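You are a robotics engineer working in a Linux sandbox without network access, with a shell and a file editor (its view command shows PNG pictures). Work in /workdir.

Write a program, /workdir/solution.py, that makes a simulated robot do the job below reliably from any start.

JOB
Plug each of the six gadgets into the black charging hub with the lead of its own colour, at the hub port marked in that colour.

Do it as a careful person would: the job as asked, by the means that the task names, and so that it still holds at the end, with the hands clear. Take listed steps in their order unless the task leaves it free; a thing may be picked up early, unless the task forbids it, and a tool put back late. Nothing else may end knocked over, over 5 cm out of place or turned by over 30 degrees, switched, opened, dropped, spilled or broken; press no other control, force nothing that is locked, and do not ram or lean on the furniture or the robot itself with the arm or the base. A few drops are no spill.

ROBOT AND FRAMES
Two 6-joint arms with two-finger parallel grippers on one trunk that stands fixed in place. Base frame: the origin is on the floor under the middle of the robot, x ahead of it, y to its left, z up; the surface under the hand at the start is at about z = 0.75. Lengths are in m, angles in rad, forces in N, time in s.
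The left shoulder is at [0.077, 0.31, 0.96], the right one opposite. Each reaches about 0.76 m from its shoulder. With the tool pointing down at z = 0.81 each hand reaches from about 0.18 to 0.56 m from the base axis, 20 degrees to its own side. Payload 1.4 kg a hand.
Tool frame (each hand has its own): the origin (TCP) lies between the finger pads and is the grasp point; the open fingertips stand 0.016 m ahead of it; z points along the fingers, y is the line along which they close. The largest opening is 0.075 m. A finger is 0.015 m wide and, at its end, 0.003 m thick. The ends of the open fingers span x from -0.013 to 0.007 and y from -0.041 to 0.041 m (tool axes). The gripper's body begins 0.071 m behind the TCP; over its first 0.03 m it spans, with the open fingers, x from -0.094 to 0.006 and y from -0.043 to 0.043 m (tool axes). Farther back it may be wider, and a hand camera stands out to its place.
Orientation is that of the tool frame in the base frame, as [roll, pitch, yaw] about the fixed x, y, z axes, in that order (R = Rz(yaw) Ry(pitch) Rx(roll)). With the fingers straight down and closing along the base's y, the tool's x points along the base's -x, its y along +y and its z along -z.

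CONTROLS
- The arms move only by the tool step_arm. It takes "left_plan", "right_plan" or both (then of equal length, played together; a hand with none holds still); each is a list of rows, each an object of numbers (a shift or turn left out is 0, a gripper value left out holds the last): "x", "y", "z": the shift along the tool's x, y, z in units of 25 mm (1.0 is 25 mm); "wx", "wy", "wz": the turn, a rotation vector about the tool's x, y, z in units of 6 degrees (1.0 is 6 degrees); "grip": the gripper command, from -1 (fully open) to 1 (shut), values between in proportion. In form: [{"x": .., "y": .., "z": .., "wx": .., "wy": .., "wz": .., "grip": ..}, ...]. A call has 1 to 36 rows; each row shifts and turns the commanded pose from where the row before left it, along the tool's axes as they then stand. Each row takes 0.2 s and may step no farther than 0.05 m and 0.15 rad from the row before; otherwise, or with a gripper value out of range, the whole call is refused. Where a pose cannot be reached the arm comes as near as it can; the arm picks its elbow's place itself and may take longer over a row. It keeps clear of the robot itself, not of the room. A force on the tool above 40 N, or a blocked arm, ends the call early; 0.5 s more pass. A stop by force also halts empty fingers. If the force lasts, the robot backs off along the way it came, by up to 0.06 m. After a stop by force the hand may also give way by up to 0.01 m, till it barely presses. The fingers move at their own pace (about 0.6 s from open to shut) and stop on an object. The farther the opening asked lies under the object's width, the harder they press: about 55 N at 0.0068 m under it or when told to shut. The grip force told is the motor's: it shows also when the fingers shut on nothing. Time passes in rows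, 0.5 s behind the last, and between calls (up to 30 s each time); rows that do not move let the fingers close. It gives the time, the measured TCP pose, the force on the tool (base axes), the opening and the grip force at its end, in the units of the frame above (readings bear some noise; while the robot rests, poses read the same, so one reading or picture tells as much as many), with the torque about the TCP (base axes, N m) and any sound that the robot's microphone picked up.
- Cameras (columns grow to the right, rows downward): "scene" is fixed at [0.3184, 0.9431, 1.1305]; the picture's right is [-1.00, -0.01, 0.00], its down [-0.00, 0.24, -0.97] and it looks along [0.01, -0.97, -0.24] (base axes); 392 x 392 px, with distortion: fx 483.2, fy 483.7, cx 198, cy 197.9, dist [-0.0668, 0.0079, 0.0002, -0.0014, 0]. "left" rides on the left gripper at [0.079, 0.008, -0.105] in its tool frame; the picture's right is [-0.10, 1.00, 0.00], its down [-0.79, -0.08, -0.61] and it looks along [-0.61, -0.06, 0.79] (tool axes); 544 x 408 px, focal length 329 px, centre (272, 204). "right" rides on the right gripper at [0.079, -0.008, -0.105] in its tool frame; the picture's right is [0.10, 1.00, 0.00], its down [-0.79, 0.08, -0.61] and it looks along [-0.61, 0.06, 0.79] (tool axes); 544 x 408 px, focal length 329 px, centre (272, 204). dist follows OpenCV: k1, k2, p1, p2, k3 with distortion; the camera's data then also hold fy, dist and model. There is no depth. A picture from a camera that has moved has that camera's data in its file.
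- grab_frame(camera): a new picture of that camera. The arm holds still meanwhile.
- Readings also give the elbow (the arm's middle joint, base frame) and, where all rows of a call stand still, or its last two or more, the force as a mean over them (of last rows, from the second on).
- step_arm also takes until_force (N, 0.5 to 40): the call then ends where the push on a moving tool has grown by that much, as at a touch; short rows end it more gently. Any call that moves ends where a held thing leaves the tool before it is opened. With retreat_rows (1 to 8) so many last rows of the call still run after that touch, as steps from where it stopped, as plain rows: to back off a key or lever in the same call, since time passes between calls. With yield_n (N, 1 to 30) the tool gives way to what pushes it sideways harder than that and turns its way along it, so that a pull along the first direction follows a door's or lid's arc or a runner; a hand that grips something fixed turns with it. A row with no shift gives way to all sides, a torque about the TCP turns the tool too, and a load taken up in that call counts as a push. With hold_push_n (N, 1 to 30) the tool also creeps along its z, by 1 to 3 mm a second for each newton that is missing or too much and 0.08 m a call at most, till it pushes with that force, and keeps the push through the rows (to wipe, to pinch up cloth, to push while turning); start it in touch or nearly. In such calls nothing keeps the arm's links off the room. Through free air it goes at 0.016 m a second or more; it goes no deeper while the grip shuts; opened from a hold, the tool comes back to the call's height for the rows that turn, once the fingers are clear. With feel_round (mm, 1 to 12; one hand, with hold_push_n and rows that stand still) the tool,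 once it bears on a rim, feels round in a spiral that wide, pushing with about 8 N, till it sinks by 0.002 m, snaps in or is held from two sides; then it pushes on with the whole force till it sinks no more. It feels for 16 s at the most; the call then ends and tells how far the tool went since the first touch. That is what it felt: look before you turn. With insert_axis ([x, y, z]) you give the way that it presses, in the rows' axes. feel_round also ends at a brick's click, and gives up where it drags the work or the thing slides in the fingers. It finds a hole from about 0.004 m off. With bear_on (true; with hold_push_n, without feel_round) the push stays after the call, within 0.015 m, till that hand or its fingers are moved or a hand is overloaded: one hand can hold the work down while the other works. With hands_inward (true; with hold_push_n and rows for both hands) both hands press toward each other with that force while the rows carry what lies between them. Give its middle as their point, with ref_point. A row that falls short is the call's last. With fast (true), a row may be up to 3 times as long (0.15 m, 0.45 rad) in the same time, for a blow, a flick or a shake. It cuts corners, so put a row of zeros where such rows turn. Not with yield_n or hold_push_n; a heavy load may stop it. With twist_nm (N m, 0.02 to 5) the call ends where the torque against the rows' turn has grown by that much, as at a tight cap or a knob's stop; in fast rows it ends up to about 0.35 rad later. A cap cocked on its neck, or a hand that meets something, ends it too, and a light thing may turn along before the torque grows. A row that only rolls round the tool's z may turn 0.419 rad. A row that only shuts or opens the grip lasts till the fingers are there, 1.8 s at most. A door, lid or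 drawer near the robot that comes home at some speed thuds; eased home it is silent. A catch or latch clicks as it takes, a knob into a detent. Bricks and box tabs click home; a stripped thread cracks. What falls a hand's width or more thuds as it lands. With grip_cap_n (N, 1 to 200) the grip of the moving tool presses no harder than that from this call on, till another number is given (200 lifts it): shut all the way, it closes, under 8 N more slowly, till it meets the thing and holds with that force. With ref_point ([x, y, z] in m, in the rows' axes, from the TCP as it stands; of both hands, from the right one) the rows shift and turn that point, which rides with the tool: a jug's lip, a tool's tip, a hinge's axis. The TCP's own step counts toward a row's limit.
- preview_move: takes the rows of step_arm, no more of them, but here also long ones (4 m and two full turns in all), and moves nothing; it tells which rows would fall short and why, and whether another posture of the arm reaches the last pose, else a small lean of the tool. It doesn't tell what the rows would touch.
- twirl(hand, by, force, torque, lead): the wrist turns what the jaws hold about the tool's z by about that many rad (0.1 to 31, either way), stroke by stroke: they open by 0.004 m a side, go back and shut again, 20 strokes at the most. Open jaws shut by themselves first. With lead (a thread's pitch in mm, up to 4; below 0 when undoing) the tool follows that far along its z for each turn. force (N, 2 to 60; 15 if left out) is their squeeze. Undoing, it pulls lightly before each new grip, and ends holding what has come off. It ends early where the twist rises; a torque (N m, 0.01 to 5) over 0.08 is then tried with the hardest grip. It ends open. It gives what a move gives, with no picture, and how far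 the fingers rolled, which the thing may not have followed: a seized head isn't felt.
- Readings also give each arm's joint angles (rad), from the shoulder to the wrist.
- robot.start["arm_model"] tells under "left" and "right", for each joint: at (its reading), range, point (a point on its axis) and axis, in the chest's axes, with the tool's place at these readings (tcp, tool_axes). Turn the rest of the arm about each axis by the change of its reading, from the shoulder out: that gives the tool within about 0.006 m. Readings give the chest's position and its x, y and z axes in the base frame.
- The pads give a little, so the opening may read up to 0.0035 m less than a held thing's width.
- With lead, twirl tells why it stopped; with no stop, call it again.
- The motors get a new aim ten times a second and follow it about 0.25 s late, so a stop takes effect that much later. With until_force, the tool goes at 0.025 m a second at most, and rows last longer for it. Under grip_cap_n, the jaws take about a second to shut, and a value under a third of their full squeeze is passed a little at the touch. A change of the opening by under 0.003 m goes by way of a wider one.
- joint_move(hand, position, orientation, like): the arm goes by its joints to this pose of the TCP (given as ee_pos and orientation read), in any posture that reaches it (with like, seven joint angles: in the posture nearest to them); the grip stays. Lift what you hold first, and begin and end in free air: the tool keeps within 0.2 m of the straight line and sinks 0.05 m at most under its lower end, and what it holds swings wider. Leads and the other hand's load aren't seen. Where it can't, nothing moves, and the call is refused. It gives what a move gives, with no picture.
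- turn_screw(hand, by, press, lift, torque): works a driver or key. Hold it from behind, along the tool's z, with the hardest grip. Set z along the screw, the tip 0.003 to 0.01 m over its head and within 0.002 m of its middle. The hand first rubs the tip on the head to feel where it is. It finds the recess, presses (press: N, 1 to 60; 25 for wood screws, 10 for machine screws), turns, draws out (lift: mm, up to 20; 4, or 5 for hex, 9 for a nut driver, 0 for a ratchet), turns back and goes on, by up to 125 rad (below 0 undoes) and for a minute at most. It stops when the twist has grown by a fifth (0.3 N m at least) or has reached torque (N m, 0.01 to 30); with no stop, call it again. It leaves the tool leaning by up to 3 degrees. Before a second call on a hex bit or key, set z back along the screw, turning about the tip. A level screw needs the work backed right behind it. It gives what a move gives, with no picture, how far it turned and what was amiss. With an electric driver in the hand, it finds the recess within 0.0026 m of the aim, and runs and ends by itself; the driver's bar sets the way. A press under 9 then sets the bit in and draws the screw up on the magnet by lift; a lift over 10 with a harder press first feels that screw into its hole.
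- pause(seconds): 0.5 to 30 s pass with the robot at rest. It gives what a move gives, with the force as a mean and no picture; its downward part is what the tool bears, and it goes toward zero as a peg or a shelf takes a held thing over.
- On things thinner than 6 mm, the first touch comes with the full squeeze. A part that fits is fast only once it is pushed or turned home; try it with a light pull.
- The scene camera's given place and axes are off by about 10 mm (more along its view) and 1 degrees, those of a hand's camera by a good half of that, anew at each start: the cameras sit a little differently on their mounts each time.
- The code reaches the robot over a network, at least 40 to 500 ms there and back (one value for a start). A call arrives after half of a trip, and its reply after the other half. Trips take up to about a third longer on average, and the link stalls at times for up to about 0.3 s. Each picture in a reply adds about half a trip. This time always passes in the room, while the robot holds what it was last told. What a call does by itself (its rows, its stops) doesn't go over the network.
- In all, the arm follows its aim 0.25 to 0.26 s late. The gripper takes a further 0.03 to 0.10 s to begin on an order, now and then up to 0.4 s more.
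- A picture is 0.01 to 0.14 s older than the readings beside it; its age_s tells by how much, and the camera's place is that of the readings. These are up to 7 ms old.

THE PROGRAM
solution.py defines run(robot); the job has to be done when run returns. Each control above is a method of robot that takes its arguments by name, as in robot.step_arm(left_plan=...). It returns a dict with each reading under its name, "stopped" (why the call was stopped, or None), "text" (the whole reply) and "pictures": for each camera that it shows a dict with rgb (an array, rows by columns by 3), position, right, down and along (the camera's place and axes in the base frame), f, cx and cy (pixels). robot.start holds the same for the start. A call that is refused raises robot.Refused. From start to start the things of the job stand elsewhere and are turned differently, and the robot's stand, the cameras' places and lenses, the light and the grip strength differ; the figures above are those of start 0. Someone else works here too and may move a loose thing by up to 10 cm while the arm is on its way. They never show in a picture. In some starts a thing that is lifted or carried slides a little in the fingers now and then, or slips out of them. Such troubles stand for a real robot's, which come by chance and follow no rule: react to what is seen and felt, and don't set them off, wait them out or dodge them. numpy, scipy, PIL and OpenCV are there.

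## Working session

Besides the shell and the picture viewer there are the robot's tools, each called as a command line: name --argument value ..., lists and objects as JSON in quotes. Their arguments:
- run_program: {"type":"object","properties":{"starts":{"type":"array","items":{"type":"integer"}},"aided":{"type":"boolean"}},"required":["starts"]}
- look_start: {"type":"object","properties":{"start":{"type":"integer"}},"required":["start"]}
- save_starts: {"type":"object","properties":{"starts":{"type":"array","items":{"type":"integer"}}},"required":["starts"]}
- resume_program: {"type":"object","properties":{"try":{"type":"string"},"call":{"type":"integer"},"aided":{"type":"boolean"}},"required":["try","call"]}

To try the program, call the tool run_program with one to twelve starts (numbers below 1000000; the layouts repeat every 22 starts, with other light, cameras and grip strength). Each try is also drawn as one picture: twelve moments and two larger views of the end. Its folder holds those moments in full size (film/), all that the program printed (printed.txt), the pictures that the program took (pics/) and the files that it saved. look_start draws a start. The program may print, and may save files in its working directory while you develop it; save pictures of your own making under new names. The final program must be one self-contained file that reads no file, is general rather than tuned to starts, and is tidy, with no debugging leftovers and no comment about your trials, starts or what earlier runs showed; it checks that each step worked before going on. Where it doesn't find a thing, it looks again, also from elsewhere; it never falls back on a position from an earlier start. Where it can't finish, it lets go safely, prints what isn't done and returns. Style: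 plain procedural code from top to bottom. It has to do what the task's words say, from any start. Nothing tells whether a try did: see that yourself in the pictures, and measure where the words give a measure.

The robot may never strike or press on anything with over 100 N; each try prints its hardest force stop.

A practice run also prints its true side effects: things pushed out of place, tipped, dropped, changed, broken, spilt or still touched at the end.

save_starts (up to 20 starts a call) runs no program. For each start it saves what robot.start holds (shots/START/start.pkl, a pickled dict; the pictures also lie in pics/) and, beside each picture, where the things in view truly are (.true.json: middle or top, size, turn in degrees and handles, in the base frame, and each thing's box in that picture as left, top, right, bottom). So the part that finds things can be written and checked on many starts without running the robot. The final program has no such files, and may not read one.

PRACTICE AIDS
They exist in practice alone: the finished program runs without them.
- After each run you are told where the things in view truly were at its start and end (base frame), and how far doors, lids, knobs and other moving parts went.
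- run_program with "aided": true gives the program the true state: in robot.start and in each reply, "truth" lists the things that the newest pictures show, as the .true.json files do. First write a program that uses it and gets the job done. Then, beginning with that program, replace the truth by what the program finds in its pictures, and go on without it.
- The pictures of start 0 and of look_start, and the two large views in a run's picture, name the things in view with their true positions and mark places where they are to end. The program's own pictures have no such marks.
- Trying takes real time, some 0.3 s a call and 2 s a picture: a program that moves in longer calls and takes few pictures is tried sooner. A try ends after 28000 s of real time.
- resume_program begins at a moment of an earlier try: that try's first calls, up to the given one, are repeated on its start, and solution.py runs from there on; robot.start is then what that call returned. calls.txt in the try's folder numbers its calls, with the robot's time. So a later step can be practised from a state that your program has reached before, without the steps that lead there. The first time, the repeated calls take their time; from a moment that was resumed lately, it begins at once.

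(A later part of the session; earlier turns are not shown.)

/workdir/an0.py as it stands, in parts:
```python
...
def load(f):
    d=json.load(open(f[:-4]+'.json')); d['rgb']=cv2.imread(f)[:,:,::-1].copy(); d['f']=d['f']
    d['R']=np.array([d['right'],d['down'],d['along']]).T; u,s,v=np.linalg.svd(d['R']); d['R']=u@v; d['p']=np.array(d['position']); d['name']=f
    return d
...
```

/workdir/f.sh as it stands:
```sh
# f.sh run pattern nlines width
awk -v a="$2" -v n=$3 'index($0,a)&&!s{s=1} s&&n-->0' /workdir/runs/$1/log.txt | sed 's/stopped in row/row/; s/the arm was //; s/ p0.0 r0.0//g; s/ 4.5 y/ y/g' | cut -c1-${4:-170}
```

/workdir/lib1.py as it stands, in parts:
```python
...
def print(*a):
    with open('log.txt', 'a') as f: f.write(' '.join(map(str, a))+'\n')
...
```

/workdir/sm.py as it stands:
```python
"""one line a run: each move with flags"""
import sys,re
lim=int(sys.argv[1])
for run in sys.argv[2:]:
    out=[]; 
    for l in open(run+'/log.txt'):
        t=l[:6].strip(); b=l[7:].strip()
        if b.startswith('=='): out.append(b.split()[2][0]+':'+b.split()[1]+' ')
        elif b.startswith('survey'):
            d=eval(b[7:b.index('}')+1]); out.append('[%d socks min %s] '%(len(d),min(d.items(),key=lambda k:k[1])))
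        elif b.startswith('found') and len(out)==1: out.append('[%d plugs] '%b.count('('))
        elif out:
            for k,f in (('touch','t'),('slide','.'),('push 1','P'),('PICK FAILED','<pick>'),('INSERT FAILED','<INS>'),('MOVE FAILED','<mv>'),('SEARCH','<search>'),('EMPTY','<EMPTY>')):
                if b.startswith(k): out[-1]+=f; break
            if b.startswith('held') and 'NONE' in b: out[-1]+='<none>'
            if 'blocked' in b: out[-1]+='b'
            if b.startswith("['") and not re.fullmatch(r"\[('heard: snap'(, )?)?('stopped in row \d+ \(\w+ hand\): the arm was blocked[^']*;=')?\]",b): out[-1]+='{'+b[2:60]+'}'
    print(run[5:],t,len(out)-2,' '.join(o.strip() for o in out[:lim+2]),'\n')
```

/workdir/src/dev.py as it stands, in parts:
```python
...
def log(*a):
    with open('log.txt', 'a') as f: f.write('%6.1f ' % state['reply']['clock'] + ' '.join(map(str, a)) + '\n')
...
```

run_program --starts '[101,102,105,107,108,111,112,114,116,117,118,119]' --aided true

```text
start 101: the program ran to its end; ended at 952 s after 470 calls; force stops 0; side effects: none; picture: runs/019_start101/film.png
truly, at the start (base frame, m): blue lead middle [0.312, 0.085, 0.766]; blue usb plug middle [0.425, 0.054, 0.768], turned -93.0 degrees; blue small plug middle [0.428, 0.104, 0.768], turned -93.0 degrees; red lead middle [0.3, -0.135, 0.766]; red usb plug middle [0.413, -0.166, 0.768], turned -93.0 degrees; red small plug middle [0.415, -0.116, 0.768], turned -93.0 degrees; green lead middle [0.33, 0.414, 0.766]; green usb plug middle [0.442, 0.383, 0.768], turned -93.0 degrees; green small plug middle [0.445, 0.433, 0.768], turned -93.0 degrees; yellow lead middle [0.318, 0.195, 0.766]; yellow usb plug middle [0.433, 0.214, 0.768], turned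 -93.0 degrees; yellow small plug middle [0.429, 0.164, 0.768], turned -93.0 degrees; purple lead middle [0.323, 0.304, 0.766]; purple usb plug middle [0.439, 0.323, 0.768], turned -93.0 degrees; purple small plug middle [0.437, 0.273, 0.768], turned -93.0 degrees; white lead middle [0.306, -0.025, 0.766]
truly, at the end (base frame, m): blue lead middle [0.395, 0.311, 0.785]; blue usb plug middle [0.482, 0.181, 0.8], turned -93.0 degrees; blue small plug middle [0.495, 0.43, 0.801], turned -93.0 degrees; red lead middle [0.379, 0.291, 0.78]; red usb plug middle [0.484, 0.213, 0.801], turned -93.0 degrees; red small plug middle [0.49, 0.356, 0.801], turned -93.0 degrees; green lead middle [0.377, 0.204, 0.781]; green usb plug middle [0.479, 0.115, 0.801], turned -93.0 degrees; green small plug middle [0.487, 0.281, 0.801], turned -93.0 degrees; yellow lead middle [0.369, 0.069, 0.782]; yellow usb plug middle [0.48, 0.148, 0.801], turned -93.0 degrees; yellow small plug middle [0.47, -0.018, 0.801], turned -93.0 degrees; purple lead middle [0.363, -0.017, 0.782]; purple usb plug middle [0.476, 0.049, 0.801], turned -93.0 degrees; purple small plug middle [0.468, -0.094, 0.801], turned -93.0 degrees; white lead middle [0.377, -0.039, 0.782]
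22 moves

start 102: the program ran to its end; ended at 1177 s after 580 calls; force stops 1, the hardest at 40 N; side effects: none; picture: runs/019_start102/film.png
truly, at the start (base frame, m): blue lead middle [0.301, 0.033, 0.766]; blue usb plug middle [0.416, 0.01, 0.768], turned -89.0 degrees; blue small plug middle [0.415, 0.06, 0.768], turned -89.0 degrees; red lead middle [0.306, -0.187, 0.766]; red usb plug middle [0.421, -0.21, 0.768], turned -89.0 degrees; red small plug middle [0.419, -0.16, 0.768], turned -89.0 degrees; green lead middle [0.294, 0.363, 0.766]; green usb plug middle [0.408, 0.34, 0.768], turned -89.0 degrees; green small plug middle [0.407, 0.39, 0.768], turned -89.0 degrees; yellow lead middle [0.298, 0.143, 0.766]; yellow usb plug middle [0.412, 0.17, 0.768], turned -89.0 degrees; yellow small plug middle [0.412, 0.12, 0.768], turned -89.0 degrees; purple lead middle [0.296, 0.253, 0.766]; purple usb plug middle [0.41, 0.28, 0.768], turned -89.0 degrees; purple small plug middle [0.411, 0.23, 0.768], turned -89.0 degrees; white lead middle [0.304, -0.077, 0.766]
truly, at the end (base frame, m): blue lead middle [0.367, 0.265, 0.785]; blue usb plug middle [0.463, 0.141, 0.8], turned -89.0 degrees; blue small plug middle [0.457, 0.393, 0.801], turned -89.0 degrees; red lead middle [0.353, 0.244, 0.78]; red usb plug middle [0.462, 0.174, 0.8], turned -89.0 degrees; red small plug middle [0.459, 0.316, 0.801], turned -89.0 degrees; green lead middle [0.362, 0.172, 0.778]; green usb plug middle [0.465, 0.075, 0.801], turned -90.0 degrees; green small plug middle [0.461, 0.24, 0.8], turned -87.0 degrees; yellow lead middle [0.359, 0.02, 0.782]; yellow usb plug middle [0.464, 0.107, 0.801], turned -87.0 degrees; purple lead middle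 [0.359, -0.067, 0.782]; purple small plug middle [0.471, -0.133, 0.801], turned -89.0 degrees; white lead middle [0.375, -0.084, 0.782]; white usb plug middle [0.466, 0.042, 0.801], turned -88.0 degrees; white small plug middle [0.47, -0.207, 0.801], turned -90.0 degrees
30 moves

start 105: the program ran to its end; ended at 979 s after 477 calls; force stops 0; side effects: none; picture: runs/019_start105/film.png
truly, at the start (base frame, m): blue lead middle [0.364, -0.023, 0.766]; blue usb plug middle [0.479, -0.047, 0.768], turned -90.0 degrees; blue small plug middle [0.479, 0.003, 0.768], turned -90.0 degrees; red lead middle [0.366, -0.243, 0.766]; red usb plug middle [0.48, -0.267, 0.768], turned -90.0 degrees; red small plug middle [0.479, -0.217, 0.768], turned -90.0 degrees; green lead middle [0.362, 0.307, 0.766]; green usb plug middle [0.477, 0.283, 0.768], turned -90.0 degrees; green small plug middle [0.476, 0.333, 0.768], turned -90.0 degrees; yellow lead middle [0.363, 0.087, 0.766]; yellow usb plug middle [0.478, 0.113, 0.768], turned -90.0 degrees; yellow small plug middle [0.477, 0.063, 0.768], turned -90.0 degrees; purple lead middle [0.363, 0.197, 0.766]; purple usb plug middle [0.477, 0.223, 0.768], turned -90.0 degrees; purple small plug middle [0.478, 0.173, 0.768], turned -90.0 degrees; white lead middle [0.365, -0.133, 0.766]
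truly, at the end (base frame, m): blue lead middle [0.434, 0.208, 0.786]; blue usb plug middle [0.529, 0.083, 0.801], turned -90.0 degrees; blue small plug middle [0.526, 0.333, 0.801], turned -90.0 degrees; red lead middle [0.419, 0.187, 0.781]; red usb plug middle [0.529, 0.116, 0.801], turned -90.0 degrees; red small plug middle [0.525, 0.259, 0.801], turned -89.0 degrees; green lead middle [0.422, 0.1, 0.782]; green usb plug middle [0.53, 0.017, 0.801], turned -90.0 degrees; green small plug middle [0.527, 0.184, 0.801], turned -89.0 degrees; yellow lead middle [0.423, -0.035, 0.783]; yellow usb plug middle [0.529, 0.05, 0.801], turned -90.0 degrees; yellow small plug middle [0.528, -0.117, 0.801], turned -90.0 degrees; purple lead middle [0.421, -0.12, 0.782]; purple usb plug middle [0.53, -0.049, 0.801], turned -90.0 degrees; purple small plug middle [0.53, -0.191, 0.801], turned -90.0 degrees; white lead middle [0.437, -0.141, 0.782]
22 moves

start 107: the program ran to its end; ended at 854 s after 463 calls; force stops 1, the hardest at 40 N; side effects: none; picture: runs/019_start107/film.png
truly, at the start (base frame, m): blue lead middle [0.356, -0.013, 0.766]; blue usb plug middle [0.47, -0.039, 0.768], turned -90.0 degrees; blue small plug middle [0.47, 0.011, 0.768], turned -90.0 degrees; red lead middle [0.354, -0.233, 0.766]; red usb plug middle [0.468, -0.259, 0.768], turned -90.0 degrees; red small plug middle [0.467, -0.209, 0.768], turned -90.0 degrees; green lead middle [0.358, 0.317, 0.766]; green usb plug middle [0.472, 0.291, 0.768], turned -90.0 degrees; green small plug middle [0.473, 0.341, 0.768], turned -90.0 degrees; yellow lead middle [0.356, 0.097, 0.766]; yellow usb plug middle [0.471, 0.121, 0.768], turned -90.0 degrees;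 yellow small plug middle [0.469, 0.071, 0.768], turned -90.0 degrees; purple lead middle [0.357, 0.207, 0.766]; purple usb plug middle [0.472, 0.231, 0.768], turned -90.0 degrees; purple small plug middle [0.472, 0.181, 0.768], turned -90.0 degrees; white lead middle [0.355, -0.123, 0.766]
truly, at the end (base frame, m): blue lead middle [0.428, 0.216, 0.785]; blue usb plug middle [0.522, 0.09, 0.8], turned -90.0 degrees; blue small plug middle [0.523, 0.341, 0.801], turned -91.0 degrees; red lead middle [0.414, 0.196, 0.781]; red usb plug middle [0.522, 0.123, 0.8], turned -91.0 degrees; red small plug middle [0.522, 0.266, 0.801], turned -90.0 degrees; green lead middle [0.415, 0.108, 0.781]; green usb plug middle [0.521, 0.024, 0.801], turned -91.0 degrees; green small plug middle [0.521, 0.191, 0.801], turned -90.0 degrees; yellow lead middle [0.414, -0.026, 0.782]; yellow small plug middle [0.518, -0.109, 0.801], turned -92.0 degrees; purple lead middle [0.411, -0.111, 0.782]; purple usb plug middle [0.521, -0.042, 0.801], turned -90.0 degrees; purple small plug middle [0.519, -0.184, 0.801], turned -91.0 degrees; white lead middle [0.426, -0.133, 0.782]; white usb plug middle [0.521, -0.009, 0.801], turned -90.0 degrees
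22 moves

start 108: the program ran to its end; ended at 911 s after 499 calls; force stops 0; side effects: none; picture: runs/019_start108/film.png
truly, at the start (base frame, m): blue lead middle [0.312, -0.076, 0.766]; blue usb plug middle [0.427, -0.095, 0.768], turned -87.0 degrees; blue small plug middle [0.425, -0.045, 0.768], turned -87.0 degrees; red lead middle [0.324, -0.296, 0.766]; red usb plug middle [0.44, -0.315, 0.768], turned -87.0 degrees; red small plug middle [0.435, -0.265, 0.768], turned -87.0 degrees; green lead middle [0.293, 0.253, 0.766]; green usb plug middle [0.409, 0.234, 0.768], turned -87.0 degrees; green small plug middle [0.406, 0.284, 0.768], turned -87.0 degrees; yellow lead middle [0.305, 0.033, 0.766]; yellow usb plug middle [0.418, 0.065, 0.768], turned -87.0 degrees; yellow small plug middle [0.42, 0.015, 0.768], turned -87.0 degrees; purple lead middle [0.299, 0.143, 0.766]; purple usb plug middle [0.412, 0.175, 0.768], turned -87.0 degrees; purple small plug middle [0.415, 0.125, 0.768], turned -87.0 degrees; white lead middle [0.318, -0.186, 0.766]
truly, at the end (base frame, m): blue lead middle [0.326, 0.305, 0.773]; blue usb plug middle [0.398, 0.247, 0.768], turned -98.0 degrees; blue small plug middle [0.456, 0.288, 0.801], turned -87.0 degrees; red lead middle [0.325, 0.223, 0.776]; red usb plug middle [0.392, 0.173, 0.772], turned -86.0 degrees; red small plug middle [0.46, 0.213, 0.801], turned -87.0 degrees; green lead middle [0.349, 0.163, 0.768]; green usb plug middle [0.377, 0.048, 0.768], turned -141.0 degrees; green small plug middle [0.4, 0.085, 0.781], turned -146.0 degrees; yellow lead middle [0.416, -0.161, 0.775]; yellow small plug middle [0.477, -0.277, 0.776], turned -152.0 degrees; purple lead middle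 [0.373, -0.171, 0.783]; purple usb plug middle [0.478, -0.095, 0.801], turned -87.0 degrees; purple small plug middle [0.485, -0.236, 0.801], turned -88.0 degrees; white lead middle [0.419, -0.191, 0.781]; white usb plug middle [0.477, -0.062, 0.801], turned -87.0 degrees
CUT OFF
21 moves

start 111: the program ran to its end; ended at 908 s after 500 calls; force stops 0; side effects: none; picture: runs/019_start111/film.png
truly, at the start (base frame, m): blue lead middle [0.306, -0.114, 0.766]; blue usb plug middle [0.421, -0.136, 0.768], turned -89.0 degrees; blue small plug middle [0.42, -0.086, 0.768], turned -89.0 degrees; red lead middle [0.312, -0.334, 0.766]; red usb plug middle [0.427, -0.356, 0.768], turned -89.0 degrees; red small plug middle [0.424, -0.306, 0.768], turned -89.0 degrees; green lead middle [0.298, 0.216, 0.766]; green usb plug middle [0.413, 0.194, 0.768], turned -89.0 degrees; green small plug middle [0.412, 0.244, 0.768], turned -89.0 degrees; yellow lead middle [0.304, -0.004, 0.766]; yellow usb plug middle [0.417, 0.024, 0.768], turned -89.0 degrees; yellow small plug middle [0.417, -0.026, 0.768], turned -89.0 degrees; purple lead middle [0.301, 0.106, 0.766]; purple usb plug middle [0.415, 0.134, 0.768], turned -89.0 degrees; purple small plug middle [0.416, 0.084, 0.768], turned -89.0 degrees; white lead middle [0.309, -0.224, 0.766]
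truly, at the end (base frame, m): blue lead middle [0.372, 0.117, 0.785]; blue usb plug middle [0.469, -0.006, 0.8], turned -89.0 degrees; blue small plug middle [0.462, 0.245, 0.801], turned -89.0 degrees; red lead middle [0.358, 0.097, 0.781]; red usb plug middle [0.468, 0.027, 0.8], turned -89.0 degrees; red small plug middle [0.463, 0.17, 0.801], turned -89.0 degrees; green lead middle [0.362, 0.01, 0.782]; green usb plug middle [0.471, -0.071, 0.801], turned -89.0 degrees; green small plug middle [0.466, 0.096, 0.801], turned -89.0 degrees; yellow lead middle [0.365, -0.125, 0.783]; yellow usb plug middle [0.47, -0.039, 0.801], turned -88.0 degrees; yellow small plug middle [0.473, -0.204, 0.801], turned -89.0 degrees; purple lead middle [0.365, -0.211, 0.782]; purple usb plug middle [0.473, -0.137, 0.801], turned -88.0 degrees; purple small plug middle [0.475, -0.28, 0.801], turned -89.0 degrees; white lead middle [0.381, -0.231, 0.782]
22 moves

start 112: the program ran to its end; ended at 1106 s after 546 calls; force stops 0; side effects: none; picture: runs/019_start112/film.png
truly, at the start (base frame, m): blue lead middle [0.303, -0.125, 0.766]; blue usb plug middle [0.418, -0.146, 0.768], turned -88.0 degrees; blue small plug middle [0.417, -0.096, 0.768], turned -88.0 degrees; red lead middle [0.311, -0.345, 0.766]; red usb plug middle [0.426, -0.366, 0.768], turned -88.0 degrees; red small plug middle [0.423, -0.316, 0.768], turned -88.0 degrees; green lead middle [0.292, 0.205, 0.766]; green usb plug middle [0.407, 0.184, 0.768], turned -88.0 degrees; green small plug middle [0.406, 0.233, 0.768], turned -88.0 degrees; yellow lead middle [0.299, -0.015, 0.766]; yellow usb plug middle [0.413, 0.014, 0.768], turned -88.0 degrees; yellow small plug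 middle [0.413, -0.036, 0.768], turned -88.0 degrees; purple lead middle [0.296, 0.095, 0.766]; purple usb plug middle [0.409, 0.124, 0.768], turned -88.0 degrees; purple small plug middle [0.411, 0.074, 0.768], turned -88.0 degrees; white lead middle [0.307, -0.235, 0.766]
truly, at the end (base frame, m): blue lead middle [0.367, 0.107, 0.785]; blue usb plug middle [0.465, -0.015, 0.8], turned -88.0 degrees; blue small plug middle [0.456, 0.235, 0.801], turned -89.0 degrees; red lead middle [0.353, 0.086, 0.78]; red usb plug middle [0.464, 0.018, 0.8], turned -88.0 degrees; red small plug middle [0.457, 0.161, 0.801], turned -88.0 degrees; green lead middle [0.362, 0.017, 0.78]; green usb plug middle [0.467, -0.081, 0.801], turned -89.0 degrees; green small plug middle [0.461, 0.087, 0.801], turned -89.0 degrees; yellow lead middle [0.362, -0.136, 0.782]; yellow usb plug middle [0.466, -0.049, 0.801], turned -88.0 degrees; yellow small plug middle [0.47, -0.214, 0.801], turned -88.0 degrees; purple lead middle [0.363, -0.221, 0.782]; purple usb plug middle [0.47, -0.147, 0.801], turned -88.0 degrees; purple small plug middle [0.473, -0.289, 0.801], turned -89.0 degrees; white lead middle [0.379, -0.242, 0.782]
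24 moves

start 114: the program ran to its end; ended at 556 s after 345 calls; force stops 0; side effects: none; picture: runs/019_start114/film.png
truly, at the start (base frame, m): blue lead middle [0.339, -0.019, 0.766]; blue usb plug middle [0.453, -0.041, 0.768], turned -89.0 degrees; blue small plug middle [0.453, 0.009, 0.768], turned -89.0 degrees; red lead middle [0.344, -0.239, 0.766]; red usb plug middle [0.459, -0.261, 0.768], turned -89.0 degrees; red small plug middle [0.456, -0.211, 0.768], turned -89.0 degrees; green lead middle [0.331, 0.311, 0.766]; green usb plug middle [0.446, 0.289, 0.768], turned -89.0 degrees; green small plug middle [0.445, 0.339, 0.768], turned -89.0 degrees; yellow lead middle [0.336, 0.091, 0.766]; yellow usb plug middle [0.45, 0.119, 0.768], turned -89.0 degrees; yellow small plug middle [0.45, 0.069, 0.768], turned -89.0 degrees; purple lead middle [0.333, 0.201, 0.766]; purple usb plug middle [0.447, 0.229, 0.768], turned -89.0 degrees; purple small plug middle [0.449, 0.179, 0.768], turned -89.0 degrees; white lead middle [0.341, -0.129, 0.766]
truly, at the end (base frame, m): blue lead middle [0.363, 0.35, 0.774]; blue usb plug middle [0.438, 0.291, 0.768], turned -96.0 degrees; blue small plug middle [0.495, 0.34, 0.801], turned -89.0 degrees; red lead middle [0.362, 0.276, 0.775]; red usb plug middle [0.43, 0.228, 0.779], turned -88.0 degrees; red small plug middle [0.496, 0.265, 0.801], turned -89.0 degrees; green lead middle [0.401, 0.252, 0.772]; green usb plug middle [0.423, 0.141, 0.768], turned -146.0 degrees; green small plug middle [0.498, 0.191, 0.8], turned -91.0 degrees; yellow lead middle [0.336, 0.091, 0.766]; yellow usb plug middle [0.45, 0.118, 0.768], turned -89.0 degrees; yellow small plug middle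 [0.45, 0.069, 0.768], turned -89.0 degrees; purple lead middle [0.295, 0.098, 0.768]; purple usb plug middle [0.406, 0.095, 0.769], turned -100.0 degrees; purple small plug middle [0.406, 0.051, 0.769], turned -110.0 degrees; white lead middle [0.383, -0.107, 0.774]
CUT OFF
18 moves

start 116: the program ran to its end; ended at 817 s after 520 calls; force stops 0; side effects: none; picture: runs/019_start116/film.png
truly, at the start (base frame, m): blue lead middle [0.31, 0.026, 0.766]; blue usb plug middle [0.424, 0.002, 0.768], turned -90.0 degrees; blue small plug middle [0.424, 0.052, 0.768], turned -90.0 degrees; red lead middle [0.311, -0.194, 0.766]; red usb plug middle [0.426, -0.218, 0.768], turned -90.0 degrees; red small plug middle [0.424, -0.168, 0.768], turned -90.0 degrees; green lead middle [0.307, 0.356, 0.766]; green usb plug middle [0.422, 0.332, 0.768], turned -90.0 degrees; green small plug middle [0.422, 0.382, 0.768], turned -90.0 degrees; yellow lead middle [0.309, 0.136, 0.766]; yellow usb plug middle [0.423, 0.162, 0.768], turned -90.0 degrees; yellow small plug middle [0.422, 0.112, 0.768], turned -90.0 degrees; purple lead middle [0.308, 0.246, 0.766]; purple usb plug middle [0.422, 0.272, 0.768], turned -90.0 degrees; purple small plug middle [0.423, 0.222, 0.768], turned -90.0 degrees; white lead middle [0.31, -0.084, 0.766]
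truly, at the end (base frame, m): blue lead middle [0.379, 0.258, 0.786]; blue usb plug middle [0.474, 0.133, 0.801], turned -89.0 degrees; blue small plug middle [0.472, 0.384, 0.801], turned -90.0 degrees; red lead middle [0.364, 0.236, 0.781]; red usb plug middle [0.474, 0.166, 0.801], turned -90.0 degrees; red small plug middle [0.471, 0.307, 0.801], turned -89.0 degrees; green lead middle [0.366, 0.139, 0.782]; green usb plug middle [0.475, 0.067, 0.801], turned -90.0 degrees; green small plug middle [0.456, 0.229, 0.806], turned -85.0 degrees; yellow lead middle [0.368, 0.014, 0.782]; yellow usb plug middle [0.474, 0.1, 0.801], turned -89.0 degrees; yellow small plug middle [0.474, -0.067, 0.801], turned -90.0 degrees; purple lead middle [0.366, -0.074, 0.782]; purple usb plug middle [0.474, 0.0, 0.801], turned -86.0 degrees; purple small plug middle [0.475, -0.143, 0.801], turned -90.0 degrees; white lead middle [0.382, -0.092, 0.782]
22 moves

start 117: the program ran to its end; ended at 803 s after 515 calls; force stops 2, the hardest at 40 N; side effects: none; picture: runs/019_start117/film.png
truly, at the start (base frame, m): blue lead middle [0.293, -0.116, 0.766]; blue usb plug middle [0.407, -0.141, 0.768], turned -90.0 degrees; blue small plug middle [0.407, -0.091, 0.768], turned -90.0 degrees; red lead middle [0.294, -0.336, 0.766]; red usb plug middle [0.408, -0.361, 0.768], turned -90.0 degrees; red small plug middle [0.407, -0.311, 0.768], turned -90.0 degrees; green lead middle [0.292, 0.214, 0.766]; green usb plug middle [0.406, 0.189, 0.768], turned -90.0 degrees; green small plug middle [0.406, 0.239, 0.768], turned -90.0 degrees; yellow lead middle [0.292, -0.006, 0.766]; yellow usb plug middle [0.407, 0.019, 0.768], turned -90.0 degrees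; yellow small plug middle [0.406, -0.031, 0.768], turned -90.0 degrees; purple lead middle [0.292, 0.104, 0.766]; purple usb plug middle [0.406, 0.129, 0.768], turned -90.0 degrees; purple small plug middle [0.407, 0.079, 0.768], turned -90.0 degrees; white lead middle [0.293, -0.226, 0.766]
truly, at the end (base frame, m): blue lead middle [0.332, 0.264, 0.774]; blue usb plug middle [0.411, 0.204, 0.768], turned -107.0 degrees; blue small plug middle [0.456, 0.241, 0.801], turned -90.0 degrees; red lead middle [0.318, 0.106, 0.775]; red usb plug middle [0.37, -0.028, 0.768], turned -130.0 degrees; red small plug middle [0.455, 0.165, 0.801], turned -89.0 degrees; green lead middle [0.315, -0.022, 0.777]; green usb plug middle [0.458, -0.077, 0.801], turned -90.0 degrees; green small plug middle [0.367, 0.017, 0.781], turned -113.0 degrees; yellow lead middle [0.351, -0.128, 0.783]; yellow usb plug middle [0.458, -0.044, 0.801], turned -89.0 degrees; yellow small plug middle [0.457, -0.21, 0.801], turned -90.0 degrees; purple lead middle [0.35, -0.214, 0.782]; purple usb plug middle [0.459, -0.143, 0.801], turned -89.0 degrees; purple small plug middle [0.458, -0.286, 0.801], turned -90.0 degrees; white lead middle [0.364, -0.238, 0.782]
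CUT OFF
25 moves

start 118: the program ran to its end; ended at 863 s after 495 calls; force stops 0; side effects: none; picture: runs/019_start118/film.png
truly, at the start (base frame, m): blue lead middle [0.307, 0.039, 0.766]; blue usb plug middle [0.419, 0.006, 0.768], turned -94.0 degrees; blue small plug middle [0.423, 0.056, 0.768], turned -94.0 degrees; red lead middle [0.291, -0.18, 0.766]; red usb plug middle [0.404, -0.213, 0.768], turned -94.0 degrees; red small plug middle [0.406, -0.163, 0.768], turned -94.0 degrees; green lead middle [0.33, 0.369, 0.766]; green usb plug middle [0.442, 0.336, 0.768], turned -94.0 degrees; green small plug middle [0.445, 0.386, 0.768], turned -94.0 degrees; yellow lead middle [0.314, 0.149, 0.766]; yellow usb plug middle [0.43, 0.166, 0.768], turned -94.0 degrees; yellow small plug middle [0.425, 0.116, 0.768], turned -94.0 degrees; purple lead middle [0.322, 0.259, 0.766]; purple usb plug middle [0.438, 0.276, 0.768], turned -94.0 degrees; purple small plug middle [0.434, 0.226, 0.768], turned -94.0 degrees; white lead middle [0.299, -0.07, 0.766]
truly, at the end (base frame, m): blue lead middle [0.393, 0.264, 0.785]; blue usb plug middle [0.479, 0.133, 0.801], turned -94.0 degrees; blue small plug middle [0.495, 0.382, 0.801], turned -94.0 degrees; red lead middle [0.378, 0.245, 0.781]; red usb plug middle [0.481, 0.166, 0.8], turned -94.0 degrees; red small plug middle [0.49, 0.308, 0.801], turned -94.0 degrees; green lead middle [0.373, 0.158, 0.781]; green usb plug middle [0.474, 0.067, 0.801], turned -95.0 degrees; green small plug middle [0.485, 0.233, 0.801], turned -94.0 degrees; yellow lead middle [0.364, 0.023, 0.782]; yellow usb plug middle [0.477, 0.1, 0.801], turned -94.0 degrees; yellow small plug middle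 [0.463, -0.067, 0.801], turned -94.0 degrees; purple lead middle [0.356, -0.062, 0.782]; purple usb plug middle [0.47, 0.001, 0.801], turned -94.0 degrees; purple small plug middle [0.46, -0.141, 0.801], turned -94.0 degrees; white lead middle [0.37, -0.084, 0.782]
23 moves

start 119: the program ran to its end; ended at 827 s after 538 calls; force stops 0; side effects: none; picture: runs/019_start119/film.png
truly, at the start (base frame, m): blue lead middle [0.343, 0.038, 0.766]; blue usb plug middle [0.457, 0.016, 0.768], turned -89.0 degrees; blue small plug middle [0.456, 0.066, 0.768], turned -89.0 degrees; red lead middle [0.348, -0.182, 0.766]; red usb plug middle [0.463, -0.204, 0.768], turned -89.0 degrees; red small plug middle [0.46, -0.154, 0.768], turned -89.0 degrees; green lead middle [0.335, 0.368, 0.766]; green usb plug middle [0.449, 0.346, 0.768], turned -89.0 degrees; green small plug middle [0.449, 0.396, 0.768], turned -89.0 degrees; yellow lead middle [0.34, 0.148, 0.766]; yellow usb plug middle [0.454, 0.176, 0.768], turned -89.0 degrees; yellow small plug middle [0.453, 0.126, 0.768], turned -89.0 degrees; purple lead middle [0.337, 0.258, 0.766]; purple usb plug middle [0.451, 0.286, 0.768], turned -89.0 degrees; purple small plug middle [0.452, 0.236, 0.768], turned -89.0 degrees; white lead middle [0.345, -0.072, 0.766]
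truly, at the end (base frame, m): blue lead middle [0.408, 0.271, 0.786]; blue usb plug middle [0.505, 0.147, 0.8], turned -89.0 degrees; blue small plug middle [0.499, 0.398, 0.801], turned -89.0 degrees; red lead middle [0.394, 0.249, 0.781]; red usb plug middle [0.504, 0.18, 0.801], turned -88.0 degrees; red small plug middle [0.499, 0.322, 0.801], turned -89.0 degrees; green lead middle [0.398, 0.155, 0.783]; green usb plug middle [0.507, 0.081, 0.801], turned -89.0 degrees; green small plug middle [0.488, 0.248, 0.806], turned -88.0 degrees; yellow lead middle [0.401, 0.027, 0.782]; yellow usb plug middle [0.506, 0.114, 0.8], turned -88.0 degrees; yellow small plug middle [0.509, -0.052, 0.801], turned -89.0 degrees; purple lead middle [0.401, -0.059, 0.782]; purple usb plug middle [0.508, 0.015, 0.801], turned -88.0 degrees; purple small plug middle [0.511, -0.128, 0.801], turned -89.0 degrees; white lead middle [0.417, -0.079, 0.782]
25 moves
```

```bash
cd /workdir && python3 sm.py 34 runs/019_* | sed 's/t\.\./t/g; s/ tPP / /g; s/<search> \[12 plugs\]//; s/socks min //'
```

```text
019_start101 927.4 22 [12 ('Bs', 3)]  l:Ps-0 l:Pu55 l:Gu115 l:Gs! l:Bs210 l:Bu175 l:Bs! l:Bu264 l:Rs-30 r:Ru-65 l:Rs! l:Ru189 l:Wu! tP r:Ws! l:Ps-115 r:Ps! l:Pu! l:Ys! l:Yu! l:Gu! l:Ru! l:Bu! 

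019_start102 1151.9 30 [12 ('Ru', 5)]  l:Ps-0 l:Pu55 l:Gu115 l:Gs! l:Bs210 l:Bu175 l:Bs! l:Bu265 r:Rs-35 r:Ru-70 l:Rs! tPPbP l:Ru190 {stopped in row 1 (left hand): the force on the tool passed} l:Wu! r:Ws! l:Ps-115 r:Ps! l:Pu! r:Ys! tP l:Yu! l:Gu! l:Ru! l:Ru! l:Ru! l:Ru! l:Ru! l:Ru! l:Ru! l:Ru! l:Ru! tPPP l:Bu! 

019_start105 952.8 22 [12 ('Bs', 6)]  l:Ps0 l:Pu55 l:Gu115 l:Gs! l:Bs211 l:Bu176 l:Bs! l:Bu266 r:Rs-30 r:Ru-65 l:Rs! l:Ru190 r:Wu! r:Ws! r:Ps-115 r:Pu! r:Ps! r:Ys! l:Yu! l:Gu! ttPP l:Ru! l:Bu! 

019_start107 831.2 22 [12 ('Bs', 6)]  l:Ps5 l:Pu55 l:Gu115 l:Gs! l:Bs210 l:Bu175 {stopped in row 1 (left hand): the force on the tool passed} l:Bs! l:Bu265 r:Rs-30 r:Ru-65 l:Rs! l:Ru190 r:Wu! r:Ws! tP r:Ps-115 r:Pu! r:Ps! r:Ys! tP l:Yu! l:Gu! l:Ru! l:Bu! 

019_start108 910.4 21 [12 ('Ws', 6)]  l:Ps-0 l:Pu55 l:Gu115 l:Gs! tPPP l:Bs210 l:Bu175 l:Bs! l:Bu265 r:Rs-30 r:Ru-65 l:Rs! l:Ru190 r:Wu! r:Ws! r:Ps! r:Pu! tPP<search> r:Yu! <pick> l:Gu! <pick><search> r:Gu! <pick><search> r:Gu! <pick><search> r:Gu! <pick><search> 

019_start111 885.4 22 [12 ('Ru', 4)]  r:Ps5 l:Pu55 l:Gu115 l:Gs! l:Bs210 l:Bu175 l:Bs! l:Bu265 r:Rs-30 r:Ru-65 l:Rs! l:Ru190 r:Wu! tPPP r:Ws! r:Ps-115 r:Pu! tPPP r:Ps! r:Ys! r:Yu! r:Gu! l:Ru! tttP l:Bu! 

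019_start112 1081.5 24 [12 ('Ws', 4)]  r:Ps-0 l:Pu55 l:Gu115 l:Gs! l:Bs210 l:Bu175 l:Bs! l:Bu265 r:Rs-35 r:Ru-65 r:Rs175 l:Rs! l:Ru190 r:Wu! r:Ws! r:Ps-115 r:Pu! r:Ps! r:Ys! r:Yu! l:Gu! l:Ru! tPPPPPtPPPPP<INS> l:Ru! l:Bu! tP 

019_start114 555.5 18 [12 ('Ws', 5)]  l:Ps5 l:Pu55 l:Gu115 l:Gs! l:Bs210 l:Bu175 l:Bs! l:Bu265 r:Rs-25 r:Ru-60 l:Rs! l:Ru190 r:Wu! r:Ws! <none><INS> r:Ws! <none><INS> r:Ws! <none><INS> r:Ws! <none><INS> r:Ws! <none><INS> 

019_start116 798.1 22 [12 ('Bs', 5)]  l:Ps-1 l:Pu54 l:Gu114 l:Gs! l:Bs209 l:Bu174 l:Bs! l:Bu264 r:Rs-36 r:Ru-70 l:Rs! tPPP l:Ru189 l:Wu! tP r:Ws! r:Ps! l:Pu! tP r:Ys! ttPP l:Yu! l:Gu! tPP<search> l:Ru! <none><INS> l:Ru! tttPP l:Bu! tttPP 

019_start117 802.8 25 [12 ('Ws', 4)]  r:Ps-0 l:Pu55 l:Gu115 l:Gs! l:Bs210 l:Bu175 l:Bs! l:Bu265 r:Rs-35 r:Ru-70 l:Rs! ttPP l:Ru190 r:Wu! tP r:Ws! r:Ps-115 r:Pu! r:Ps! r:Ys! r:Yu! r:Gu! tttPP l:Ru! {stopped in row 4 (left hand): the force on the tool passed}<pick> l:Ru! <none><INS>{stopped in row 1 (left hand): the force on the tool passed} l:Ru! <pick> l:Ru! tPPPPPtPPPPP<INS> l:Ru! <pick> 

019_start118 842.1 23 [12 ('Bs', 5)]  l:Ps-0 l:Pu55 l:Gu115 l:Gs! l:Bs210 l:Bu175 l:Bs! l:Bu265 r:Rs-35 r:Ru-70 l:Rs! l:Ru190 l:Wu! r:Ws! l:Ps-115 r:Ps-115 l:Pu! r:Ps! r:Ys! l:Yu! l:Gu! l:Ru! l:Bu! 

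019_start119 808.4 25 [12 ('Ru', 4)]  l:Ps-0 l:Pu55 l:Gu115 l:Gs! l:Bs210 l:Bu175 l:Bs! l:Bu265 r:Rs-35 r:Ru-70 l:Rs! l:Ru190 l:Wu! <none><INS> l:Wu! r:Ws! <none><INS> r:Ws! l:Ps-115 l:Pu! tttPP r:Ps! l:Ys! tP l:Yu! l:Gu! l:Ru! <none><INS> l:Ru! l:Bu! 
```

```bash
cd /workdir && cat > tr.py <<'E'
"""truth track of one plug over the views: python3 tr.py run 'green small'"""
import sys,pickle,numpy as np
for run in sys.argv[2:]:
    L=pickle.load(open('runs/'+run+'/log.pkl','rb')); B=np.linalg.inv(L['B']); last=None; print(run)
    for n,v in enumerate(L['views']):
        for t in v['reply'].get('truth') or []:
            if t['name']==sys.argv[1]+' plug':
                p=(B@np.r_[t['centre'],1])[:3]*1e3
                if last is None or np.abs(p-last).max()>2.5: print('  ',n,v['reply']['clock'],v['tag'],p.round(0),t.get('yaw'),t.get('tilt')); last=p
E
python3 tr.py 'green small' 019_start116 019_start119 019_start117 019_start108 | grep -v 'Gs!\|None\|Gu115'; sh f.sh 019_start116 '== Gu!' 22
```

```text
019_start116
   34 155.6 Gu114 [-64. 296.   4.] -69.0 90
   48 282.0 Bu264 [-14. 153.  37.] -95.0 91
   91 678.6 Ru! [-15. 141.  70.] -72.0 67
   92 680.6 Ru! [-29. 143.  43.] -73.0 85
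   93 689.1 Ru! [-30. 146.  42.] -83.0 89
019_start119
   48 285.1 Bu265 [-13. 153.  37.] -93.0 90
   98 735.4 Ru! [-14. 142.  65.] -74.0 72
   99 737.3 Ru! [-28. 144.  43.] -75.0 86
   102 755.6 Ru! [-28. 151.  42.] -87.0 88
019_start117
   48 284.2 Bu265 [-72. 176.  13.] -120.0 113
   58 399.9 Ru190 [-87. 168.  13.] -138.0 108
   85 621.5 Gu! [-83. 177.  30.] -141.0 90
   86 630.3 Gu! [-74. 187.  21.] -151.0 99
   89 683.8 Ru! [-73. 183.  17.] -153.0 90
   90 693.5 Ru! [-56. 171.  17.] -168.0 90
   93 706.9 Ru! [-60. 163.  17.] -165.0 91
   94 714.9 Ru! [-59. 160.  17.] -164.0 91
   96 719.6 Ru! [-58. 165.  17.] -166.0 91
   98 731.3 Ru! [-73. 151.  17.] -153.0 91
   100 789.7 Ru! [-83. 138.  17.] -145.0 91
   102 802.8 Ru! [-103.   78.   17.] -113.0 91
019_start108
   48 327.2 Bu265 [-75. 182.  19.] -124.0 104
   56 410.8 Rs! [-83. 100.  21.] -149.0 90
   58 435.1 Ru190 [-81. 101.  17.] -146.0 90
 626.8 == Gu! left call 395
 630.4  see 83 ['0.88/0.73'] Gu (-87.5 96.8 y-58.7) true (-89.8 103.2 4 y-58 t90 h9)
 635.9   picked 0.0147 z 4.2 (-87.8 101.1 27 y-59 t90 h9)
 641.0  held 85 w 0.0147 guess [10.2  2.5] fit [8.4 2.6] pitch -1.0 (-76.8 -15.4 37.1 y0.1 p-1.2 r0.1) true (-81.5 -14.9 36 y-0 t91 h10) own False 2
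 644.4    near [-13.3  -1.1   3.6] (-29.5 -16.2 41 y-0 t92 h11) 
 647.0    touch [-4.3 -2.   5.1] (-20.5 -16.2 43 y-0 t92 h10) [-1.1, 0.7, 0.0]
 648.8    slide [-3.8  0.3 -1.8] (-20.5 -15.2 36 y-0 t92 h10) [-1.1, -0.2, 0.8]
 650.1    slide [-2.9 -0.3 -2.4] (-19.5 -15.3 36 y-0 t92 h10) [-2.3, 1.7, 3.8]
 652.5    push 10.5 [ 3.2  1.9 -1.1] (-16.5 -15.3 36 y-0 t93 h11) [-8.8, 0.3, 1.6]
 654.6        ['heard: snap']
 654.6    push 12.5 [ 7.9  1.8 -0.9] (-11.5 -15.3 36 y1 t93 h12) [-10.3, -0.3, 0.7]
 656.8    ease [ 4.5 -0.3 -2. ] (-11.5 -15.3 36 y1 t93 h12) [1.5, -0.7, 0.3]
 659.3   done (-11.5 -15.3 36 y-0 t93 h11)
 662.1  see 86 []
 662.1 SEARCH ['red']
 668.6  see 89 ['0.88/0.81'] Ru (-39.6 163.0 y9.8) true (-42.5 162.9 5 y10 t90 h9)
 668.6 found Ru (-39.6 163.0 y9.8)
 668.6 == Ru! left call 423
 671.4  see 90 ['0.92/0.79'] Ru (-39.5 161.5 y9.8) true (-41.5 162.9 5 y10 t90 h9)
 676.7   picked 0.0147 z 2.9 (-43.5 158.9 25 y10 t91 h10)
 678.6   innov 91 2 [ 0.5  2.  -0.1]
 680.6  held 92 w 0.0147 guess [8.  2.5] NONE true (-75.9 85.1 37 y1 t92 h10) own True 1
```

View /workdir/runs/019_start116/film.png

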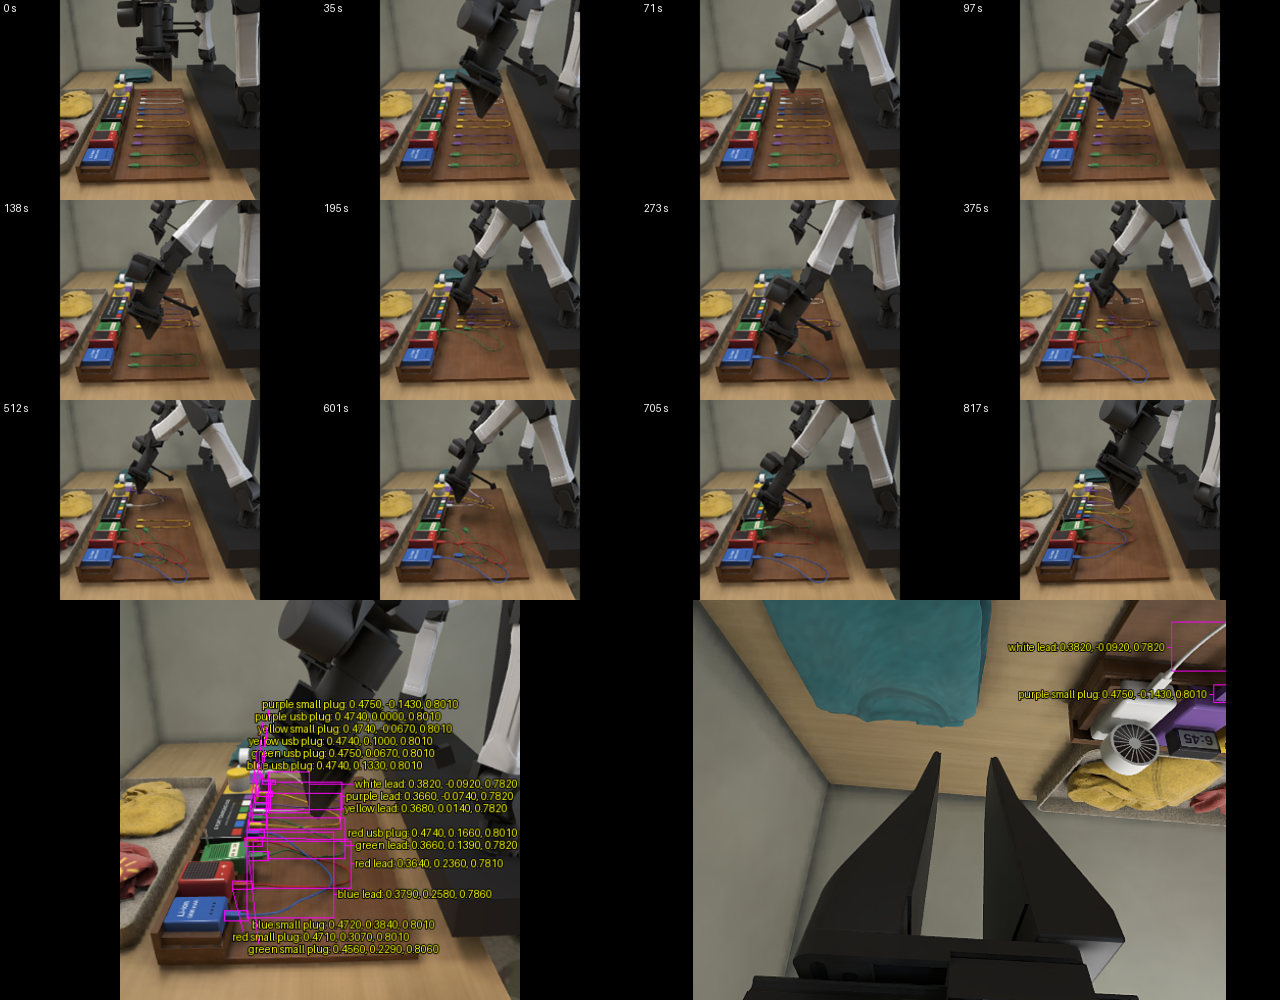

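```bash
cd /workdir && sh f.sh 019_start117 '== Gs!' 24; echo; sh f.sh 019_start108 '== Gs!' 24; echo;  sh f.sh 019_start107 '== Bu175' 8 220; sh f.sh 019_start102 '== Ru190' 8 220
```

```text
 160.7 == Gs! left call 102
 163.2  see 35 ['0.82/0.96'] Gs (-60.7 297.1 y21.4) true (-64.0 296.0 4 y21 t90 h9)
 168.7   picked 0.0112 z 3.2 (-61.0 295.0 28 y21 t90 h9)
 173.0  held 37 w 0.0112 guess [9.4 2.5] fit [7.7 3.6] pitch -0.1 (-78.3 149.8 37.5 y-0.3 p-0.1 r0.1) true (-78.4 149.0 35 y-0 t90 h10) own False 5
 176.3    near [-11.6   0.5   4.1] (-24.4 150.9 40 y-0 t90 h9) 
 178.9    touch [-5.5  0.2  1.4] (-18.4 150.9 37 y-0 t90 h10) [-1.6, -0.8, 1.3]
 180.6    slide [-5.2  0.3  0.4] (-18.4 150.9 37 y-0 t90 h9) [-4.1, 0.5, 8.1]
 181.8    slide [-4.7  1.2 -0.1] (-18.4 150.9 37 y-0 t90 h9) [-5.2, 0.2, 8.3]
 184.4    push 10.5 [0.  0.5 2. ] (-15.4 150.9 37 y-0 t90 h10) [-7.7, -0.8, 4.2]
 186.5        ['heard: snap']
 186.5    push 12.5 [4.2 0.9 2. ] (-11.4 150.9 37 y-0 t91 h10) [-9.2, -1.4, 1.4]
 188.6    ease [0.7 1.7 1. ] (-12.4 150.9 37 y-0 t91 h10) [0.8, -0.1, 1.7]
 191.2   done (-12.4 150.9 37 y-0 t91 h10)
 193.8  see 38 ['0.78/0.94', '0.89/0.81'] Bs (-60.1 -30.2 y0.0) true (-62.9 -30.0 4 y-0 t90 h9) Bu (-59.9 -81.0 y0.0) true (-63.0 -80.0 4 y-0 t90 h9)
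 193.8 == Bs210 left call 124
 196.0  see 39 ['0.79/0.95', '0.94/0.83'] Bs (-59.6 -30.4 y0.0) true (-62.9 -30.0 4 y-0 t90 h9) Bu (-59.3 -82.0 y0.0) true (-63.0 -80.0 4 y-0 t90 h9)
 201.5   picked 0.0112 z 3.0 (-61.9 -31.0 26 y-0 t90 h9)
 208.8   done (-80.2 212.0 6 y25 t84 h13)
 211.9  see 40 ['0.89/0.81'] Bu (-59.1 -67.1 y-45.0) true (-62.0 -67.0 4 y-45 t90 h9)
 211.9 == Bu175 left call 136
 215.1  see 41 ['0.91/0.78'] Bu (-59.9 -70.0 y-46.3) true (-62.0 -67.0 4 y-45 t90 h9)
 220.8   picked 0.0146 z 3.5 (-64.0 -69.0 24 y-47 t90 h9)
 228.1   done (-112.3 176.1 11 y13 t93 h16)
 230.2  see 42 ['0.98/0.84', '0.83/0.93'] Bs (-90.7 209.2 y8.6) true (-94.2 210.1 5 y10 t89 h10) Bu (-103.8 173.0 y12.9) true (-112.3 176.1 11 y13 t93 h16)

 177.9 == Gs! left call 102
 180.8  see 35 ['0.75/0.90'] Gs (-59.9 296.8 y20.2) true (-63.2 296.6 4 y21 t90 h9)
 187.1   picked 0.0112 z 3.5 (-60.2 296.5 27 y21 t90 h10)
 189.8   innov 36 5 [0.9 1.3 0.4]
 191.9  held 37 w 0.0112 guess [9.8 2.5] fit [8.5 2.5] pitch -0.4 (-78.2 149.8 35.4 y-0.1 p-0.9 r0.0) true (-81.3 149.4 33 y-0 t90 h10) own False 4
 195.6    near [-11.7   1.5   3.2] (-27.1 152.4 40 y1 t90 h9) 
 198.4    near [-11.6   1.2   4.5] (-26.1 152.4 41 y1 t91 h10) 
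 201.2    touch [-5.8  0.6  3.9] (-21.1 152.1 40 y1 t90 h10) [-0.3, -0.4, -0.9]
 203.1    slide [-5.  -0.1 -0.2] (-20.2 151.0 36 y-0 t91 h9) [-2.4, -0.3, 3.0]
 204.4    slide [-4.  -0.5 -0.5] (-19.2 151.0 36 y-0 t91 h10) [-4.3, 1.2, 3.8]
 207.2    push 10.5 [ 1.  -0.1  0.8] (-16.2 150.8 37 y1 t91 h10) [-8.6, 0.3, 0.2]
 209.3    push 12.5 [2.4 0.7 0.9] (-15.2 150.8 37 y-0 t91 h10) [-10.4, -0.1, 1.8]
 211.4        ['heard: snap']
 211.4    push 14.5 [6.4 0.1 1. ] (-12.2 150.6 36 y-0 t92 h11) [-12.2, -0.5, 2.0]
 214.0    ease [ 1.7  0.2 -0.6] (-13.1 151.6 36 y1 t92 h11) [0.6, 0.0, 0.7]
 216.8   done (-13.1 151.6 36 y1 t92 h11)
 219.5  see 38 ['0.76/0.92', '0.86/0.81'] Bs (-59.8 -30.2 y0.0) true (-62.2 -29.9 4 y-0 t90 h9) Bu (-59.8 -81.3 y0.0) true (-62.9 -80.0 4 y-0 t90 h9)
 219.5 == Bs210 left call 127
 222.3  see 39 ['0.78/0.93', '0.89/0.82'] Bs (-59.2 -30.4 y0.0) true (-62.2 -29.9 4 y-0 t90 h9) Bu (-58.2 -82.4 y0.0) true (-62.9 -80.0 4 y-0 t90 h9)
 228.7   picked 0.0112 z 3.7 (-61.3 -32.0 25 y-0 t90 h10)
 236.6   done (-78.8 213.3 6 y25 t85 h13)
 240.0  see 40 ['0.88/0.81'] Bu (-60.0 -66.1 y-47.1) true (-63.1 -65.9 4 y-47 t90 h9)
 240.0 == Bu175 left call 139
 243.8  see 41 ['0.90/0.77'] Bu (-61.1 -68.5 y-46.3) true (-63.1 -65.9 4 y-47 t90 h9)

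 254.6 == Bu175 left call 136
 258.8  see 41 ['0.89/0.78'] Bu (-61.0 -68.0 y-48.4) true (-62.5 -66.0 4 y-47 t90 h9)
 265.7   picked 0.0146 z 3.9 (-62.5 -68.0 26 y-48 t90 h9)
 272.1        ['row 1 (left hand): the force on the tool passed its limit at 40 N (the readings are from after the stop);=']
 273.7   done (-104.7 176.6 7 y12 t86 h15)
 275.9  see 42 ['0.91/0.81', '0.80/0.89'] Bs (-84.8 205.3 y7.3) true (-88.0 205.8 5 y8 t88 h10) Bu (-99.8 175.0 y12.9) true (-104.7 176.6 7 y12 t86 h15)
 275.9 == Bs! left call 148
 279.1  see 43 ['0.92/0.81', '0.76/0.87'] Bs (-84.8 206.0 y7.3) true (-88.0 205.8 5 y8 t88 h10) Bu (-98.0 175.2 y12.9) true (-104.7 176.6 7 y12 t86 h15)
 471.2 == Ru190 left call 229
 475.7  see 57 ['0.86/0.75'] Ru (-63.9 -59.5 y-45.0) true (-65.1 -56.0 5 y-45 t88 h10)
 483.6   picked 0.0147 z 4.3 (-65.2 -58.0 26 y-44 t89 h10)
 490.5        ['row 1 (left hand): the force on the tool passed its limit at 40 N (the readings are from after the stop);=']
 492.3   done (-72.6 187.3 14 y-0 t98 h18)
 496.4  see 58 ['0.99/0.80', '0.94/0.99'] Ws (-59.9 -191.1 y1.3) true - Wu (-59.3 -140.0 y0.0) true -
 496.4 == Wu! left call 241
 500.0  see 59 ['0.98/0.79', '0.84/0.96'] Ws (-58.0 -192.0 y1.3) true - Wu (-57.2 -140.3 y0.0) true -
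```

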